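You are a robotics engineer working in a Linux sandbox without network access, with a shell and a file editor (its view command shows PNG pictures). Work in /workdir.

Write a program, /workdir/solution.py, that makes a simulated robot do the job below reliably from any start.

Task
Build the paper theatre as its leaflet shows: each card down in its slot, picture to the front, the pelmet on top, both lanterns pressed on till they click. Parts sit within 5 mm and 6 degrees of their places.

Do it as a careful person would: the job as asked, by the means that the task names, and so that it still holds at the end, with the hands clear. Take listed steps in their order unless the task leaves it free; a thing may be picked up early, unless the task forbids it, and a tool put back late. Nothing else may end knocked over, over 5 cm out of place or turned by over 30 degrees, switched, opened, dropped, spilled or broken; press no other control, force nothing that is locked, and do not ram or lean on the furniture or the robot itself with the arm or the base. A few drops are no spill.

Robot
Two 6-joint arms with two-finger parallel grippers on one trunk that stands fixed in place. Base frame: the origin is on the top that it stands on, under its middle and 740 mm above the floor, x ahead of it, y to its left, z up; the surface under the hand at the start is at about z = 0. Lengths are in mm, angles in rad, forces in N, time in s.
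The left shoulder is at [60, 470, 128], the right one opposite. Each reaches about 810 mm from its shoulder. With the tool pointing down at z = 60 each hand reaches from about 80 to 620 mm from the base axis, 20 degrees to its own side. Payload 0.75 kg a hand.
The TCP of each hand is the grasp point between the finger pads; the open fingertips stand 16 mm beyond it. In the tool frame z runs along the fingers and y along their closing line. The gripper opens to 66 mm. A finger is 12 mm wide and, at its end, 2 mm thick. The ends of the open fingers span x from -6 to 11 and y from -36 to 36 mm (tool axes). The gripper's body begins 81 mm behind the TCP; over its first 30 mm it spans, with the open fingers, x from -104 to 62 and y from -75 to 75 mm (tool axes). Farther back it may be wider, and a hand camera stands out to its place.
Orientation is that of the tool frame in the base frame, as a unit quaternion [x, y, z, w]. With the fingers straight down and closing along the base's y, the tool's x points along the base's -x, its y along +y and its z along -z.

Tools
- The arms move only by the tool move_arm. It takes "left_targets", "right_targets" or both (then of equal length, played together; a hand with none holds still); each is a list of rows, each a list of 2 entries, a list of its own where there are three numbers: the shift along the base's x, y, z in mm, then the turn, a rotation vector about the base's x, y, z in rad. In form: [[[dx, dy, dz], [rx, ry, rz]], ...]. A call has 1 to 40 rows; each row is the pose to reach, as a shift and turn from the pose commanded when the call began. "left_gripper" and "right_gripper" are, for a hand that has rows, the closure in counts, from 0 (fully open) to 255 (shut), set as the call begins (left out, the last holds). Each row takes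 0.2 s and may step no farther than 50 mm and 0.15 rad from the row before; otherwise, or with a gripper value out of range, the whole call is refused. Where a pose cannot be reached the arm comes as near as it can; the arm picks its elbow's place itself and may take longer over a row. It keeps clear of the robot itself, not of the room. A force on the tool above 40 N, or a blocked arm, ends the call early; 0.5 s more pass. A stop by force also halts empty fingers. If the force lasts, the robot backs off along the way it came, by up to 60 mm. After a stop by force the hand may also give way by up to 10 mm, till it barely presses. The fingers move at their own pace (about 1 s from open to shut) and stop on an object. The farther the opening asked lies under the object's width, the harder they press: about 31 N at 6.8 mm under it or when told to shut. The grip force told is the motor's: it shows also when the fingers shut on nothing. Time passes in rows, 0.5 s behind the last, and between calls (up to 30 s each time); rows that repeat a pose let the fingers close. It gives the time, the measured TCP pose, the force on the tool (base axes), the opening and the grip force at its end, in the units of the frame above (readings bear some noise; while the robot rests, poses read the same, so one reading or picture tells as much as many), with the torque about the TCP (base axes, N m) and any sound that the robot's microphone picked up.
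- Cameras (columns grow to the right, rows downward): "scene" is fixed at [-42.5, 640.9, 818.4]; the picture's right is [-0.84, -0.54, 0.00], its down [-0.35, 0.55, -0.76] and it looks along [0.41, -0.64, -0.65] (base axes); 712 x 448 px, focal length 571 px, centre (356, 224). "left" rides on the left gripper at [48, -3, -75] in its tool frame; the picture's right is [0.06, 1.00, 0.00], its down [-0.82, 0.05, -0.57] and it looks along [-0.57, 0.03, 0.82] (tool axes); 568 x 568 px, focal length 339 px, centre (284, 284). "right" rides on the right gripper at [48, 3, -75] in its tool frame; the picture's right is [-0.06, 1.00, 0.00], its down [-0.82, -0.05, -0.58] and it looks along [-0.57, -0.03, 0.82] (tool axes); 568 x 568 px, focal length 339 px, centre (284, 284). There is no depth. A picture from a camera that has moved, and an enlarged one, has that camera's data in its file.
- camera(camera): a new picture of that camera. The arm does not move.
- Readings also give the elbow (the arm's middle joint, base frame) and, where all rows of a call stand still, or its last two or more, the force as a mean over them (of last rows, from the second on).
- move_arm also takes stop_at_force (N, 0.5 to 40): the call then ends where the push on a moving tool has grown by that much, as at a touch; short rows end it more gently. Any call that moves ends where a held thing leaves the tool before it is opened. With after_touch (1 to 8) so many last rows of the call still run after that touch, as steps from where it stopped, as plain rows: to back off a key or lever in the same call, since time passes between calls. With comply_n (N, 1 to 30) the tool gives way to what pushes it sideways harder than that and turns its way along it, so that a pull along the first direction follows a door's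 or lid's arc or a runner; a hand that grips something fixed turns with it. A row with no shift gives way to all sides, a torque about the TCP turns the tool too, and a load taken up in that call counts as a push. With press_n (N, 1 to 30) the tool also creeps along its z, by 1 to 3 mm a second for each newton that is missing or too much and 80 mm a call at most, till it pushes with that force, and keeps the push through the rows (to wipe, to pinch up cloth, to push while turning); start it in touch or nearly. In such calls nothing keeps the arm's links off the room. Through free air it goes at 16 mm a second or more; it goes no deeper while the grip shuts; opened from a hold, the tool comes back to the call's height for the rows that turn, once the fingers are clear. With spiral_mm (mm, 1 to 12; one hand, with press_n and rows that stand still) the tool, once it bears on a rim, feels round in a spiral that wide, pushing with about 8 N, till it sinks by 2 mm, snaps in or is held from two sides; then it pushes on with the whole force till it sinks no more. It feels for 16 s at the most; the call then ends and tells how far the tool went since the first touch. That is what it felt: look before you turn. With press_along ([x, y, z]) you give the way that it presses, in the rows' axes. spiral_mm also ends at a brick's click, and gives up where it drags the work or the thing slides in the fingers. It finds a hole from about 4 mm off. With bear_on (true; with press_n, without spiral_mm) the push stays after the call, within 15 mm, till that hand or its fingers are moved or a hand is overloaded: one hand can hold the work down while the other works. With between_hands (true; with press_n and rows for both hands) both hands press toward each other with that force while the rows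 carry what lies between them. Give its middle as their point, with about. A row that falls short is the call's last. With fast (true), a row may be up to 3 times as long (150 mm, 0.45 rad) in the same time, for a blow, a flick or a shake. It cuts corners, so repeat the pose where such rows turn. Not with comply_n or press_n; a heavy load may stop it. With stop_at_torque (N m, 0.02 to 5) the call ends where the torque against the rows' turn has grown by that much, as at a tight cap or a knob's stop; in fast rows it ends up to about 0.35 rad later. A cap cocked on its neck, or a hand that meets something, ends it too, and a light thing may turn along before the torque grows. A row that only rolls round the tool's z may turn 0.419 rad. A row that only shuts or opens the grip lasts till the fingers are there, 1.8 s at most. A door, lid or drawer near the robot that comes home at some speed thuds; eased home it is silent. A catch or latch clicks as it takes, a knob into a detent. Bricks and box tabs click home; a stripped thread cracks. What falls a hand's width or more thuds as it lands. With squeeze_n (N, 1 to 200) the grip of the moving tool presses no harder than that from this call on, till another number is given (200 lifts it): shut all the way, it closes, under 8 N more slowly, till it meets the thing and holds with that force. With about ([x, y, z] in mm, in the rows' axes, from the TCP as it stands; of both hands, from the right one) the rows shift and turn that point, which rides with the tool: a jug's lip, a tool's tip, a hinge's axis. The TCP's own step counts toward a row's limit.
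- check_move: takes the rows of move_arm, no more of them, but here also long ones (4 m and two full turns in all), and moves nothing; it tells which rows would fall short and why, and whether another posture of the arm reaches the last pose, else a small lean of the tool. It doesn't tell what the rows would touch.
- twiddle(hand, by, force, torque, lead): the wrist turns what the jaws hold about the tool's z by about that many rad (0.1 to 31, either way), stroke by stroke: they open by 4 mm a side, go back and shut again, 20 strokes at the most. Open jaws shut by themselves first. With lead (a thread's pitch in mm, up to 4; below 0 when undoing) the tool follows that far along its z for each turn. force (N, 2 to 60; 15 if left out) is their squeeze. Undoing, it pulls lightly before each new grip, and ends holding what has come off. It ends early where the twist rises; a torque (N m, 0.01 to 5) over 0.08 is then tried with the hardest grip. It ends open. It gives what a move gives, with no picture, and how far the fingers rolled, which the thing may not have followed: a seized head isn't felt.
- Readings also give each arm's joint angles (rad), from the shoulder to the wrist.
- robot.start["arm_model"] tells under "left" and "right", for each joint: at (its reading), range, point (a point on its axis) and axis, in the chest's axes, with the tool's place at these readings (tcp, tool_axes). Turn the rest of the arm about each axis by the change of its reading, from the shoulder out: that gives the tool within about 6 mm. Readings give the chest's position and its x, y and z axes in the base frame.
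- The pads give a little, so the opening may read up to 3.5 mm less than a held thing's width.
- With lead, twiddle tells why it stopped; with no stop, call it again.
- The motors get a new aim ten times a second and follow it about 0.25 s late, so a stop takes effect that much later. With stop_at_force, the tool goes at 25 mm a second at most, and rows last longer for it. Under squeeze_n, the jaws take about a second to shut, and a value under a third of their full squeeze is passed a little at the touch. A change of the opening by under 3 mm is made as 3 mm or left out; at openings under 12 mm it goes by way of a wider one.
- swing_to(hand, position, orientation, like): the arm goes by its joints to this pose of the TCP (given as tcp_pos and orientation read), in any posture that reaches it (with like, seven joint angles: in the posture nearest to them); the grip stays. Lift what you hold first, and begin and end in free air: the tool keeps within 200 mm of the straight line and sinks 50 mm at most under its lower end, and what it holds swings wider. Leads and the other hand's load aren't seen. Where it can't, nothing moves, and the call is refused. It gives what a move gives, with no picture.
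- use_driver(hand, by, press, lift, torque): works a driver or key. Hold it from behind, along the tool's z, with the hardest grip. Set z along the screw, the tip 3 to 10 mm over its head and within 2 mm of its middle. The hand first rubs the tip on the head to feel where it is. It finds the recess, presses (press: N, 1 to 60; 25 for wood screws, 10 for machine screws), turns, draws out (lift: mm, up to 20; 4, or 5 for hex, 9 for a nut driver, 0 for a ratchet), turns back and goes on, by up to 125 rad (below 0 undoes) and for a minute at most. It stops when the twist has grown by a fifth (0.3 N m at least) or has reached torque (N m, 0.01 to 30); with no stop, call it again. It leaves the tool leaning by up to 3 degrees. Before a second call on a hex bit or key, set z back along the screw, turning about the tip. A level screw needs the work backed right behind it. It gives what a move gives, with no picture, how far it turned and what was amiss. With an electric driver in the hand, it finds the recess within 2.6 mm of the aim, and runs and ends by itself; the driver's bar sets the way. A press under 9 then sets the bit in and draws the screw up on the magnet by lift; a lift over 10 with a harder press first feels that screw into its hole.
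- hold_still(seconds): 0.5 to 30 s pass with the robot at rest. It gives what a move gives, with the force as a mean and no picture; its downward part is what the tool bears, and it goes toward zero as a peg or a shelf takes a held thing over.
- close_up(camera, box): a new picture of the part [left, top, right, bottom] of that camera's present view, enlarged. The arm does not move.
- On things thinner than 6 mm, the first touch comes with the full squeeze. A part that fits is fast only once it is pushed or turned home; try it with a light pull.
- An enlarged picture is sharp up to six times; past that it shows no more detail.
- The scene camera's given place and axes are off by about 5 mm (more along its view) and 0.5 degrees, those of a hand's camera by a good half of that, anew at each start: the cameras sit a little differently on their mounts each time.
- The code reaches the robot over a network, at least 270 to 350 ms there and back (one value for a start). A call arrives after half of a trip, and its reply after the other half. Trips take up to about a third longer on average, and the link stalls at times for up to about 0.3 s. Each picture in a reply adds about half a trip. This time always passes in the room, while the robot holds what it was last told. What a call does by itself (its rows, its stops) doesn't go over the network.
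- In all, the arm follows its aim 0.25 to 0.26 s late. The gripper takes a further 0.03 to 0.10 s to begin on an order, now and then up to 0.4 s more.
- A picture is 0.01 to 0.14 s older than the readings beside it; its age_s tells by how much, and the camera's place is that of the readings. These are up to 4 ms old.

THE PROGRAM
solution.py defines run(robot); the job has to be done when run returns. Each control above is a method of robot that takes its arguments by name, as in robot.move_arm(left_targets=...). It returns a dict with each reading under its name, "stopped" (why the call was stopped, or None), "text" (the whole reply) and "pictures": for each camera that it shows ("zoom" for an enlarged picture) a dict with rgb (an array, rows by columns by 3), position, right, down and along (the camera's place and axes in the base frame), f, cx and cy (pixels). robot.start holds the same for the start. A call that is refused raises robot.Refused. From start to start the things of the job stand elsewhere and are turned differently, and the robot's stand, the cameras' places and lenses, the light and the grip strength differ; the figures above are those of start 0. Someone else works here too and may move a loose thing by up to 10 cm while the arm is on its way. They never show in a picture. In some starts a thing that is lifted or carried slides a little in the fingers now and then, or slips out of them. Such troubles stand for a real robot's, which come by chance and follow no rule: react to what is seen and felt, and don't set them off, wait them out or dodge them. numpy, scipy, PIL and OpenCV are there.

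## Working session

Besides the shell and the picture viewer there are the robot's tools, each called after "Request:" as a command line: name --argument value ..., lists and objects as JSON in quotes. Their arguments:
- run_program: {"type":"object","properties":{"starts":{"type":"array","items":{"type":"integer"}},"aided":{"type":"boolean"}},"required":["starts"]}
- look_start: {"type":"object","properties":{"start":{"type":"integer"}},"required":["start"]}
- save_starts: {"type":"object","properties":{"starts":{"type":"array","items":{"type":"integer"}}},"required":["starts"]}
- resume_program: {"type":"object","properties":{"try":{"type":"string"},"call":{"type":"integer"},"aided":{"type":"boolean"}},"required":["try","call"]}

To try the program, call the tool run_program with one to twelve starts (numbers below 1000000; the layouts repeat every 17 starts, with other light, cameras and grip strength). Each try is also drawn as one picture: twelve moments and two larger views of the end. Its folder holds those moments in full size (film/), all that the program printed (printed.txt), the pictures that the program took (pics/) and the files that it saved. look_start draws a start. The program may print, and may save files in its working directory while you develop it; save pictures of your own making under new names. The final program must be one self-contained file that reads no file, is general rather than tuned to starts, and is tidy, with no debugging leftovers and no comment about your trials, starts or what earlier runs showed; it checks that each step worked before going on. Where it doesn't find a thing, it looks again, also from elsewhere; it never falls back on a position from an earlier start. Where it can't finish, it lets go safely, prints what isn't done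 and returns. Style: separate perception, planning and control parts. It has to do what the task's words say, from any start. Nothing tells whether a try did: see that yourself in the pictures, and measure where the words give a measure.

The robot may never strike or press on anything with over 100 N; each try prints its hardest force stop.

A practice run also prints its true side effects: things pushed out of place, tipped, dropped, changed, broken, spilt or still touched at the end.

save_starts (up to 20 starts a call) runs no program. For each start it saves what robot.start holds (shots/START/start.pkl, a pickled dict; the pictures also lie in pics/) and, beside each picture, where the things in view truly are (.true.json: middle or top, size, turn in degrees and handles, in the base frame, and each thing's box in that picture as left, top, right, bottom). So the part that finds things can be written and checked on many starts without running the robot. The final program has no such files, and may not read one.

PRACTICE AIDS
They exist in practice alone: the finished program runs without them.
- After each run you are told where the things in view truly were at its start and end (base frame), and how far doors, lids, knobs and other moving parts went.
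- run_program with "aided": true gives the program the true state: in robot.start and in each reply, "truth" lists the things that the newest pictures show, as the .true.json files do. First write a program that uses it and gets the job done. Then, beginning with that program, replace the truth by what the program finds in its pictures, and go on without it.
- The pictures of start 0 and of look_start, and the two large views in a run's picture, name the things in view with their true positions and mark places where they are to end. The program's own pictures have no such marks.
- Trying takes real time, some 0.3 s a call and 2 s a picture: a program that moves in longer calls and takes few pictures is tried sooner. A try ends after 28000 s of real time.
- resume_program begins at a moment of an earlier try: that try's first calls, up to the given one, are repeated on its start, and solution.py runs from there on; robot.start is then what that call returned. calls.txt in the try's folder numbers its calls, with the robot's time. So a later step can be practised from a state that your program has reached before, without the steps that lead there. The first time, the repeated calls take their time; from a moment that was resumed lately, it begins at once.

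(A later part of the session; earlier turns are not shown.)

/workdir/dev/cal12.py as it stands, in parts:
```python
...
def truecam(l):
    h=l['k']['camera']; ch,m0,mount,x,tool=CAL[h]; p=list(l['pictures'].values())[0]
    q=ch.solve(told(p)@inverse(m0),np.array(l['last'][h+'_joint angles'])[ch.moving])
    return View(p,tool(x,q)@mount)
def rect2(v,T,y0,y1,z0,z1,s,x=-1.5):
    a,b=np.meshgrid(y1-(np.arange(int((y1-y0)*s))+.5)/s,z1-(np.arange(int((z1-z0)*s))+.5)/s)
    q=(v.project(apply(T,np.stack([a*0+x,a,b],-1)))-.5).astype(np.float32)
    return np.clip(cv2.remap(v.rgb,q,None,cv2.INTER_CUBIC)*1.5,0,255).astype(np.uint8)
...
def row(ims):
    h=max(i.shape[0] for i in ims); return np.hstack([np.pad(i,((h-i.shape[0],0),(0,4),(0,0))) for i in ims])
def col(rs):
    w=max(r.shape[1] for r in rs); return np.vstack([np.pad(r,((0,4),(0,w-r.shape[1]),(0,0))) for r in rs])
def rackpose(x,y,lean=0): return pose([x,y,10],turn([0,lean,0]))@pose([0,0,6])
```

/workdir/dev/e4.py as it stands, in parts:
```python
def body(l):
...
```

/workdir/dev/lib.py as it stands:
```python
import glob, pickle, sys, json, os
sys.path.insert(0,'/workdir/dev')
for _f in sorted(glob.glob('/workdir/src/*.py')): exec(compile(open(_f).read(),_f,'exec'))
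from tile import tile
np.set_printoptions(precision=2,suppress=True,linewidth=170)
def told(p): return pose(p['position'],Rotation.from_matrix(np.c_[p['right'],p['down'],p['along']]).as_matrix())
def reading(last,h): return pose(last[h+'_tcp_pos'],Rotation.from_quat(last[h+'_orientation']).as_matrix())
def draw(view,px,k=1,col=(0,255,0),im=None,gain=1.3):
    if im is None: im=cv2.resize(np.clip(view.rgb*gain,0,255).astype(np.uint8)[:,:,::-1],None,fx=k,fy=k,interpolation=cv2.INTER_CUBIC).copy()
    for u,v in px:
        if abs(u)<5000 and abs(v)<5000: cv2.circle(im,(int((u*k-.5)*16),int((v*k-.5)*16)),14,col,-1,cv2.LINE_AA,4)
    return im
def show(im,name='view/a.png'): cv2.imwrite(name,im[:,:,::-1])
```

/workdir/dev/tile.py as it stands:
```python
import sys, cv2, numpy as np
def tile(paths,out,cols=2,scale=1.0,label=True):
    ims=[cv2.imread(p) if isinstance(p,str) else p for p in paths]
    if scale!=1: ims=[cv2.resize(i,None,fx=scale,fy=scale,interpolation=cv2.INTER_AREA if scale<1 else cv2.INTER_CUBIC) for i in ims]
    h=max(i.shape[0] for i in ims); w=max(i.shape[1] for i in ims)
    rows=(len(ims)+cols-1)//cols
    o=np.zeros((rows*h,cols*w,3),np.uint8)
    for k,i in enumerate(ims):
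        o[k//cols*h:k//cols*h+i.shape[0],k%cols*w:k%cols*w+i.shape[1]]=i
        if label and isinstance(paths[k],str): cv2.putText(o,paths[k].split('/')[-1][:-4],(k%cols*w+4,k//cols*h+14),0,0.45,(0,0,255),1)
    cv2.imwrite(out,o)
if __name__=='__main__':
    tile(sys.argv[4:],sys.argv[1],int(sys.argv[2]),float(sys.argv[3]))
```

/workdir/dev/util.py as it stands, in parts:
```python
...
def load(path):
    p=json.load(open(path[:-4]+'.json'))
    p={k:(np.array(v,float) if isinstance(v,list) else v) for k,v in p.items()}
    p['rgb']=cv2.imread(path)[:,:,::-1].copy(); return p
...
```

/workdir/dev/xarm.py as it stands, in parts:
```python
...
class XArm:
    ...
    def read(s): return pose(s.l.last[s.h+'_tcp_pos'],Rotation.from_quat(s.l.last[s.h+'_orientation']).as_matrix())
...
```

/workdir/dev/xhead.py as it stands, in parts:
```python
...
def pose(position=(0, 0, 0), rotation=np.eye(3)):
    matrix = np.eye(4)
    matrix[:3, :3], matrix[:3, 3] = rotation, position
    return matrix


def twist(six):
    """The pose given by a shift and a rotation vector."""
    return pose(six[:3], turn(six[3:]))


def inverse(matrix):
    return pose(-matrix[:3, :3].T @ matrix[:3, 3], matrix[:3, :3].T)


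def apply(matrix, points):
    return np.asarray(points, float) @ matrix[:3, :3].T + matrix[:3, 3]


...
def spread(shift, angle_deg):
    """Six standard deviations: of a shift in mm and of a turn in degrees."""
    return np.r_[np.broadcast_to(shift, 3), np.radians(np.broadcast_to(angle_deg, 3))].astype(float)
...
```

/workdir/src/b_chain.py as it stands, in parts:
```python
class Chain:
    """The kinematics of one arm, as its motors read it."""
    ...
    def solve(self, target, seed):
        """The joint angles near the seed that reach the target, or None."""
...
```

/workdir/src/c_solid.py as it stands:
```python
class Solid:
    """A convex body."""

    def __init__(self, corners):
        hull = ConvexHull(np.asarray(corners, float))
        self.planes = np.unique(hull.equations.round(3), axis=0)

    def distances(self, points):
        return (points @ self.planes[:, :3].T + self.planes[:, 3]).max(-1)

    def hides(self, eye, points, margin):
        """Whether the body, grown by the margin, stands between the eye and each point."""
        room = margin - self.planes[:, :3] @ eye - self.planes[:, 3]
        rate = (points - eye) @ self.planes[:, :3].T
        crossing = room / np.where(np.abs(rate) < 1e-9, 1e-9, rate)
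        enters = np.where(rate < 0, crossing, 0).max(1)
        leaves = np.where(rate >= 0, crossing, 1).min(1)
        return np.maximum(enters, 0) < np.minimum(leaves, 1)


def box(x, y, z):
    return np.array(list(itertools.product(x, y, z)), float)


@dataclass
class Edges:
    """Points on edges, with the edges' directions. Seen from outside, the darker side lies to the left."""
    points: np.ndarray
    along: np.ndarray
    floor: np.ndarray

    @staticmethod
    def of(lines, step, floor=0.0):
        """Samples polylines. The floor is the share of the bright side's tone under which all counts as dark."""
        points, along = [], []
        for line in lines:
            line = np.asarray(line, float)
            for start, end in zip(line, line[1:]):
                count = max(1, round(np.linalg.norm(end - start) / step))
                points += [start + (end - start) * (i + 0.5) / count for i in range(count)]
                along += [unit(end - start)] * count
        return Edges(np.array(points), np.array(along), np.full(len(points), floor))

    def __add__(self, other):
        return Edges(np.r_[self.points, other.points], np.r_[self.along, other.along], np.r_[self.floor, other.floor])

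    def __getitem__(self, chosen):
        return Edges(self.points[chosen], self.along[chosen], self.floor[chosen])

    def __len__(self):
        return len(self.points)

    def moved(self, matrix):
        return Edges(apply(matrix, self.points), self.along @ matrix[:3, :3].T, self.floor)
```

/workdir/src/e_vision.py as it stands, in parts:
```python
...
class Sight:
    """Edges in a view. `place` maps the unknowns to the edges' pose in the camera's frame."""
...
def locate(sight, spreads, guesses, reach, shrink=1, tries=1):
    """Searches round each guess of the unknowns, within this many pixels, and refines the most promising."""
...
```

```bash
cd /workdir && python3 - <<'E'
s=open('src/c_solid.py').read()
s=s.replace('''class Solid:
    """A convex body."""

    def __init__(self, corners):
        hull = ConvexHull(np.asarray(corners, float))
        self.planes = np.unique(hull.equations.round(3), axis=0)

    def distances(self, points):
        return (points @ self.planes[:, :3].T + self.planes[:, 3]).max(-1)
''','''@dataclass
class Solid:
    """A convex body."""
    planes: np.ndarray
    corners: np.ndarray

    @staticmethod
    def round(points):
        hull = ConvexHull(np.asarray(points, float))
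        return Solid(np.unique(hull.equations.round(3), axis=0), hull.points[hull.vertices])

    def moved(self, matrix):
        return Solid(self.planes @ inverse(matrix), apply(matrix, self.corners))

    def skin(self, step):
        """Points along the body's edges and across its faces."""
        pairs = {tuple(sorted(pair)) for face in ConvexHull(self.corners).simplices
                 for pair in itertools.combinations(face, 2)}
        points = np.r_[self.corners, Edges.of([self.corners[list(pair)] for pair in pairs], step).points]
        return points[np.unique((points / step).round(), axis=0, return_index=True)[1]]

    def distance(self, points, limit):
        """How far the nearest of the points is, up to the limit."""
        near = points[((points > self.corners.min(0) - limit) & (points < self.corners.max(0) + limit)).all(1)]
        return (near @ self.planes[:, :3].T + self.planes[:, 3]).max(1).min(initial=limit)
''')
s=s.replace('''    def moved(self, matrix):
        return Edges(''','''    def seen_from(self, eye, solids, margin=1.5):
        hidden = [solid.hides(eye, self.points, margin) for solid in solids]
        return ~np.any(hidden, axis=0) if hidden else np.ones(len(self), bool)

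    def moved(self, matrix):
        return Edges(''')
open('src/c_solid.py','w').write(s)
E
cat > src/d_kit.py <<'E'
# ======================================================================================================
# The kit and the hand. A card's frame lies at the middle of its shoulders, with its picture toward -x.
# Outlines are given as (right, up) on the picture; a board's frame lies at the middle of its top.
# ======================================================================================================

TAB_DEPTH = 12.0
STAGE_TOP, RACK_TOP = 22.0, 16.0


def on_face(line, x):
    return np.array([(x, -right, up) for right, up in line], float)


def closed(line):
    return line + line[:1]


def symmetric(right_half):
    return closed(right_half + [(-right, up) for right, up in right_half[::-1]])


def grass(half_width):
    return [(half_width, 0), (half_width, 3), (half_width - 4, 5.2)]


class Card:
    """A kind of card: its painted outlines, the length of its tab and where fingertips may take it."""
    thickness = 3.0

    def __init__(self, name, paint, tab, grips):
        self.name, self.tab, self.grips = name, tab, on_face(grips, 0)
        outline = np.vstack(paint)
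        self.height = outline[:, 1].max()
        self.edges = Edges.of([on_face(line, -self.thickness / 2) for line in paint], np.ptp(outline, axis=0).sum() / 70)
        faces = np.r_[on_face(outline, -self.thickness / 2), on_face(outline, self.thickness / 2)]
        self.solid = Solid.round(faces)
        self.skin = np.r_[self.solid.skin(8), box([0], [-tab / 2, 0, tab / 2], [-TAB_DEPTH])]


FLOWER_BED = Card('flower bed', [symmetric([
    (56, 0), (56, 11), (53.6, 15.7), (48, 17.8), (42.7, 16), (39.5, 18.8), (36, 19.7), (32.5, 18.8), (29.4, 16.1),
    (24, 17.8), (18.6, 16.1), (15.5, 18.8), (12, 19.7), (8.5, 18.8), (5.4, 16.1), (1.5, 17.6)])],
    90, [(0, 7), (-24, 7), (24, 7)])
GOOSE = Card('goose', [
    [(-5, 5.8), (-12, 5.2), (-16, 3), (-16, 0)] + grass(16) + [(3, 5.9), (2.9, 11.6), (5, 12.4), (9.7, 15.6), (12.1, 21),
     (12.6, 27), (11.6, 34), (11.3, 41), (11.9, 45), (18.4, 46.4), (13.2, 48.9), (11.7, 51.4), (8.8, 52.4), (5.3, 50.7),
     (3.2, 47), (3.4, 38), (3, 30.6), (1.4, 27.8), (-4, 26.6), (-12, 26.3), (-18.6, 27.1), (-16.3, 20.4), (-12.2, 15.1),
     (-4.9, 11.6), (-5, 5.8)],
    closed([(-13, 23.6), (-9, 18.5), (-4, 16.3), (0, 16), (3.5, 18), (5, 21.3), (2, 23.5), (-4, 24.7)]),
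    [(1.1, 11.3), (1.1, 5.9), (-3.1, 5.9), (-3.1, 11.3)]],
    24, [(7.5, 30)])
OWL = Card('owl', [symmetric(grass(16) + [
    (6.1, 5.7), (6.1, 9.4), (10, 12.5), (12.6, 17.2), (14.5, 15.9), (17.5, 16), (19.2, 19.5), (18.7, 24), (16.3, 29),
    (12.8, 31.2), (10.8, 35.2), (6.8, 39.2), (1.1, 53.3), (2.4, 55.5), (1.2, 57.7)])],
    26, [(0, 32)])
CAKE = Card('cake', [symmetric([
    (13, 0), (13, 3), (3, 3), (3, 11.8), (20, 11.8), (20, 15), (17, 15), (17, 29.7), (12, 29.7), (12, 42.7),
    (7.5, 42.7), (7.5, 52.7), (1.3, 52.7), (1.3, 62), (2, 65.5), (0.7, 68.5)])],
    20, [(0, 38)])
HILLS = Card('hills', [closed([
    (-84, 0), (84, 0), (84, 38.7), (73, 42.2), (60, 44.8), (45, 45.8), (30, 44.7), (16, 41.5), (4, 37), (-6, 44),
    (-17, 49.3), (-30, 52.8), (-42, 53.7), (-56, 52.5), (-70, 48.2), (-84, 40)])],
    130, [(-40, 36), (42, 30), (-60, 34), (62, 28)])
FIR = Card('fir tree', [symmetric(grass(16.2) + [
    (3, 6), (3, 15.3), (22.6, 16.8), (11.2, 34.2), (19.2, 35), (9.9, 51.5), (15.2, 52.2), (7.8, 67.8), (10.7, 68.3),
    (0.1, 99.8)])],
    28, [(0, 72)])
BLOSSOM = Card('blossom tree', [closed([(-4.7, 5.9), (-10.2, 5.2), (-14.2, 3), (-14.2, 0)] + grass(14.2) + [
    (4.7, 5.9), (3.2, 20), (3.1, 50.4), (9.3, 50), (14.3, 51.8), (17.8, 57), (17.8, 62.7), (14.7, 68.3), (14.2, 76),
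    (15.8, 79.5), (16.2, 85.2), (13, 90.4), (7.4, 93.3), (2.4, 92.5), (-1.9, 89.9), (-7.6, 90), (-11.9, 88.8),
    (-15.9, 85.2), (-16.9, 79.5), (-15.2, 74), (-14.9, 67), (-17.8, 60.8), (-17.6, 55.2), (-14.4, 50.2), (-8.8, 48),
    (-3.1, 49), (-3.2, 20)])],
    22, [(0, 74), (0, 80)])
SKY = Card('night sky', [symmetric([(84, 0), (84, 111), (82, 116), (77, 118)])], 150, [(0, 98), (-45, 98), (45, 98)])
DRAPE = [(-11.2, 0), (11.2, 0), (9.5, 12), (7, 25), (3, 36), (2.4, 40), (2.7, 44), (5.5, 51), (13, 66), (20, 84),
         (24.5, 98), (26.6, 109), (26.8, 122), (-11.2, 122)]
LEFT_CURTAIN = Card('left curtain', [closed(DRAPE)], 18, [(5, 102)])
RIGHT_CURTAIN = Card('right curtain', [closed([(-right, up) for right, up in DRAPE[::-1]])], 18, [(-5, 102)])

# The leaflet's cards in its order: the kind, its rack and its slot there, and its slot on the stage.
CARD_STEPS = [
    (FLOWER_BED, 0, (-85, 0), (-36, 0)),
    (GOOSE, 0, (-35, -70), (-12, 25)),
    (OWL, 0, (-35, 70), (-12, -25)),
    (CAKE, 0, (-35, 0), (12, 0)),
    (HILLS, 0, (20, 0), (36, 0)),
    (FIR, 1, (20, 0), (12, 50)),
    (FIR, 1, (85, -75), (12, -50)),
    (BLOSSOM, 1, (20, 70), (-12, 70)),
    (BLOSSOM, 1, (20, -70), (-12, -70)),
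    (SKY, 0, (85, 0), (60, 0)),
    (LEFT_CURTAIN, 1, (85, 5), (-60, 83)),
    (RIGHT_CURTAIN, 1, (85, 75), (-60, -83)),
]
PEGS = [(-60, 34), (-60, -34)]


def slot_rims():
    sides, ends = [], []
    for card, _, _, (x, y) in CARD_STEPS:
        for sign in (1, -1):
            half = sign * card.tab / 2
            sides.append([(x + sign * 2.9, y - half, 0), (x + sign * 2.9, y + half, 0)])
            ends.append([(x + sign * 1.5, y + half + sign * 1.8, 0), (x - sign * 1.5, y + half + sign * 1.8, 0)])
    return Edges.of(sides, 6, floor=0.55) + Edges.of(ends, 1.5, floor=0.55)


class Board:
    """The stage or a rack."""

    def __init__(self, name, depth, width, height, marks=None):
        self.name, self.height, self.marks = name, height, marks
        x, y = depth / 2, width / 2
        self.rim = Edges.of([closed([(-x, -y, 0), (-x, y, 0), (x, y, 0), (x, -y, 0)])], 7)
        self.solid = Solid.round(box([-x, x], [-y, y], [-height, 0]))


STAGE = Board('stage', 150, 206, STAGE_TOP, slot_rims())
RACK = Board('rack', 200, 210, RACK_TOP)

# The hand, in the tool's frame. A finger's y is counted from its place at the opening.
FINGERTIP = np.array([2.6, 0, 16])
FINGER_LINES = [[(13.4, 13.6, -12), (7.9, 2.5, 14.5)], [(6, 0.05, 16), (-1.5, 0.05, 15.8)],
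                [(-2.83, 0.21, 14), (-22.4, 5.62, -40)]]
FINGER = Solid.round(np.r_[box([-2.3, 7.6], [0, 2], [16]), box([-23, 21], [5.6, 25], [-40]),
                           box([-28, 28], [7, 26], [-52]), box([-22, 22], [8, 26], [-74])])
HAND_BODY = [Solid.round(box(*sides)) for sides in (
    ([-26, 24], [-77, 77], [-100, -74]), ([-112, -35], [-30, 30], [-142, -97]), ([-40, 36], [-36, 36], [-230, -100]))]
HAND_CAMERA = Solid.round(box([20, 64], [-14, 14], [-94, -72]))
FINGER_SKIN = FINGER.skin(5)
BODY_SKIN = np.vstack([solid.skin(12) for solid in HAND_BODY + [HAND_CAMERA]])
MIRROR = np.diag([1.0, -1, 1, 1])


def finger_edges(opening):
    lines = [np.array(line) + Y * opening / 2 for line in FINGER_LINES]
    return Edges.of(lines + [apply(MIRROR, line[::-1]) for line in lines], 2)


def finger_solids(tool, opening):
    return [FINGER.moved(tool @ side @ pose(Y * opening / 2)) for side in (np.eye(4), MIRROR)]


def hand_solids(tool, opening):
    return finger_solids(tool, opening) + [solid.moved(tool) for solid in HAND_BODY + [HAND_CAMERA]]


def hand_skin(opening):
    finger = FINGER_SKIN + Y * opening / 2
    return np.r_[finger, apply(MIRROR, finger), BODY_SKIN]
E
cat > dev/p3.py <<'E'
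exec(open('dev/cal12.py').read())
D=pickle.load(open('runs/008_start12/log.pkl','rb'))['log']
print(len(hand_skin(10)),[len(c[0].edges) for c in CARD_STEPS],[len(c[0].skin) for c in CARD_STEPS],[len(c[0].solid.planes) for c in CARD_STEPS],len(STAGE.marks))
ims=[]
for c,i,x,y,lean in((BLOSSOM,14,339,-278,-.033),(FIR,16,339,-348,-.033),(LEFT_CURTAIN,18,404,-343,-.033),(RIGHT_CURTAIN,19,404,-273,.033),(GOOSE,49,284,58,0),(OWL,50,284,198,0),(CAKE,59,284,128,0),(HILLS,52,339,128,0),(FLOWER_BED,56,234,128,0),(SKY,53,404,128,.033)):
    v=truecam(D[i]); T=rackpose(x,y,lean)
    f=locate(Sight(v,c.edges,lambda u:inverse(v.camera)@T@twist(u)),spread([.1,2,2],[.3,.3,.1]),[np.zeros(6)],10)
    print(c.name,f.unknowns*np.r_[1,1,1,[57.3]*3],f.shares)
    W=np.abs(c.edges.points[:,1]).max()+3; s=6 if W<40 else 4.5; H=c.height+3
    im=rect2(v,T@twist(f.unknowns),-W,W,-3,H,s)
    for p in c.edges.points: cv2.circle(im,(int(((W-p[1])*s-.5)*16),int(((H-p[2])*s-.5)*16)),16,(0,255,255),-1,cv2.LINE_AA,4)
    ims.append(im)
show(col([row(ims[:4]+[col([ims[7],ims[8]])]),row(ims[4:7]+[ims[9][:400]])]))
E
python3 dev/p3.py
```

```text
780 [140, 201, 143, 162, 135, 159, 159, 148, 148, 137, 135, 135] [34, 28, 29, 39, 77, 46, 46, 54, 54, 113, 59, 52] [12, 9, 14, 14, 12, 14, 14, 16, 16, 10, 7, 7] 242
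blossom tree [-0.07 -0.28  0.01 -0.01  0.22  0.  ] [np.float64(0.9324324324324325)]
fir tree [ 0.04 -0.4  -0.49  0.09  0.32  0.04] [np.float64(0.9811320754716981)]
left curtain [-0.16 -0.36 -0.45  0.17  0.39 -0.12] [np.float64(1.0)]
right curtain [-0.02 -0.19  0.22  0.02  0.04 -0.01] [np.float64(0.762962962962963)]
goose [-0.01 -0.53 -0.24  0.01  0.35 -0.1 ] [np.float64(0.9353233830845771)]
owl [-0.16 -0.39 -0.26 -0.45  0.63  0.04] [np.float64(0.916083916083916)]
cake [-0.19 -0.91 -0.15 -0.21  0.7  -0.02] [np.float64(0.9876543209876543)]
hills [-0.16 -0.63  0.01 -0.02  0.42  0.09] [np.float64(0.8549618320610687)]
flower bed [-0.14 -0.74 -0.24 -0.07  0.84  0.04] [np.float64(0.9769230769230769)]
night sky [ 0.03 -0.77  0.22 -0.12 -0.52  0.02] [np.float64(0.5943396226415094)]
```

View /workdir/view/a.png

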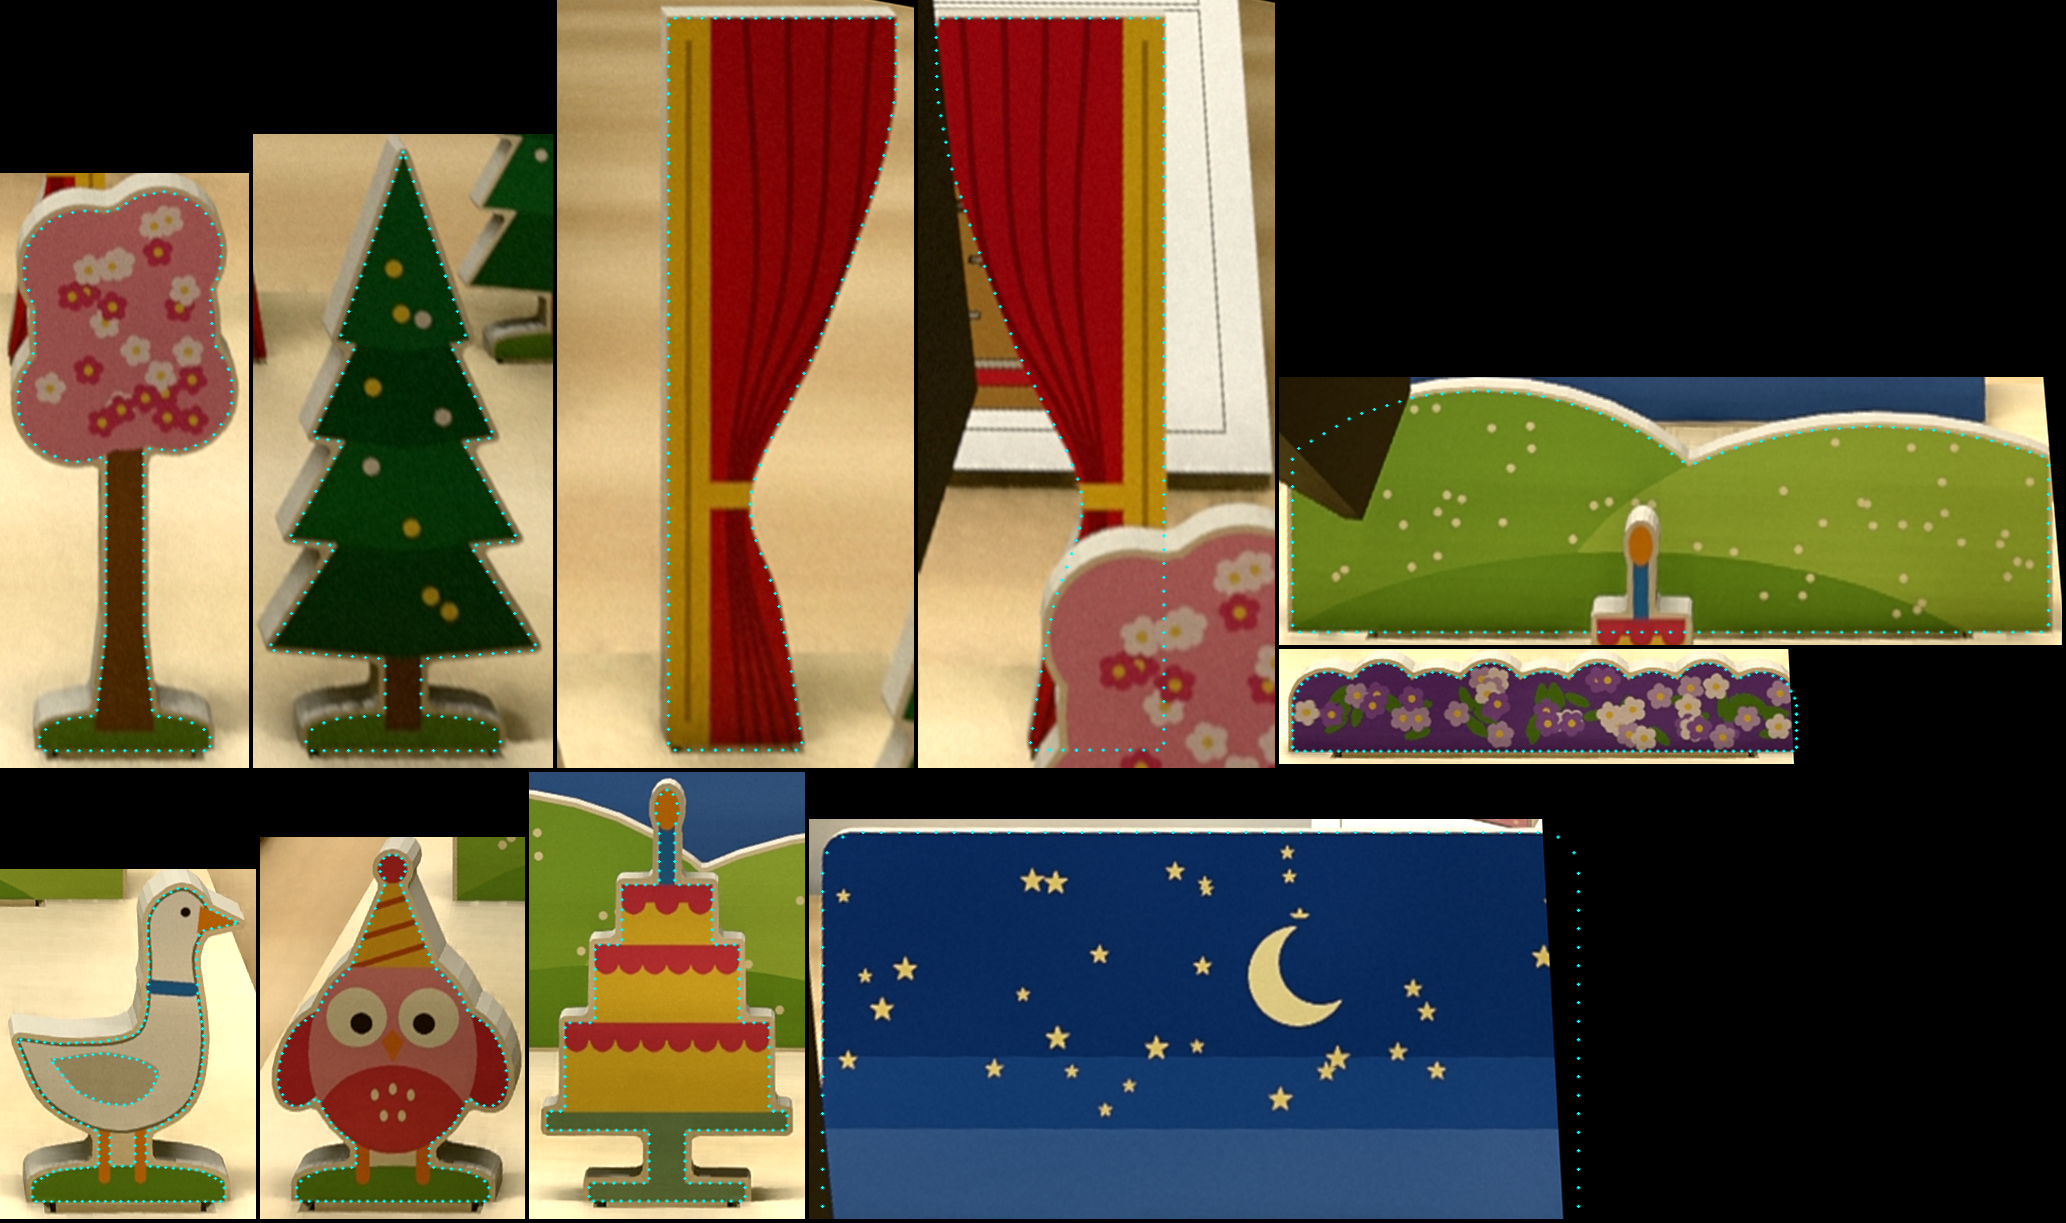

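```bash
cd /workdir && cat > dev/c3.py <<'E'
exec(open('dev/lib.py').read())
for run in('005_start12','005_start10'):
    D=pickle.load(open(f'runs/{run}/log.pkl','rb')); st=D['start']
    for h in('right','left'):
        ch=Chain(st['arm_model'][h],pose([0,0,128.])); rows=[]; E=[]
        for l in D['log']:
            if l['name']=='move_arm' and h+'_targets' in l['k']:
                qr=np.array(l['last'][h+'_joint angles'])[ch.moving]; q=ch.solve(reading(l['last'],h),qr); c=ch.solve(l['cmd'][h],q); rows.append((q,c,l['tag'])); E.append(q-qr)
        H=[[] for _ in range(6)]; C=[[] for _ in range(6)]
        for a,b,c in zip(rows,rows[1:],rows[2:]):
            if b[2]==c[2]=='fric':
                d1,d2=b[0]-a[0],c[0]-b[0]
                for j in range(6):
                    if d1[j]*d2[j]<0 and min(abs(d1[j]),abs(d2[j]))>.002:
                        l1,l2=(b[1]-b[0])[j],(c[1]-c[0])[j]; H[j].append(np.sign(d2[j])*(l2-l1)/2e-3); C[j].append((l1+l2)/2e-3)
        print(run,h,'play',np.array([np.median(x) for x in H]),np.array([np.std(x) for x in H]),'\n   centre',np.array([np.median(x) for x in C]),np.array([np.std(x) for x in C]),'\n   q-qr',np.mean(E,0)*1e3,np.std(E,0)*1e3)
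E
python3 dev/c3.py
```

```text
005_start12 right play [ 2.26 16.73  4.8   1.49  3.5   3.94] [3.2  1.47 3.04 2.6  3.42 4.14] 
   centre [ 3.51 -9.29  2.66 -0.71 -8.96  3.57] [5.71 8.16 8.55 9.21 8.56 7.35] 
   q-qr [ 0.06  0.22 -0.19  0.09  0.03 -0.12] [0.85 0.87 1.14 1.1  1.35 1.27]
005_start12 left play [ 2.04 19.06  6.5   1.89  5.    1.39] [1.04 9.69 6.01 2.07 4.85 2.42] 
   centre [ -1.77 -14.67  -7.16   0.74   2.24  -3.14] [ 4.14 11.87 13.05 12.31 11.21  9.3 ] 
   q-qr [-0.04 -0.42  0.89  0.04 -0.48 -0.43] [0.71 1.22 2.28 1.07 1.9  1.21]
005_start10 right play [ 2.19 16.5   6.43  2.1   2.64  2.56] [1.28 1.54 2.74 1.84 2.45 2.67] 
   centre [ 4.93 -6.73 -4.83 -8.06 -7.34  4.28] [ 3.75  7.88  9.62 10.32 10.42  6.87] 
   q-qr [ 0.14 -0.23  0.12 -0.26 -0.51  0.19] [0.78 0.93 1.27 1.17 1.31 1.48]
005_start10 left play [ 1.4  20.24 -0.16  2.24  2.96  1.11] [1.09 2.62 3.13 1.12 3.44 2.14] 
   centre [  1.73 -13.58   0.26   4.46   3.15  -0.97] [ 4.14  4.74  6.61 12.27  8.92  7.02] 
   q-qr [ 0.07 -0.06  0.23  0.33  0.02 -0.28] [0.7  1.2  2.15 1.   1.63 0.84]
```

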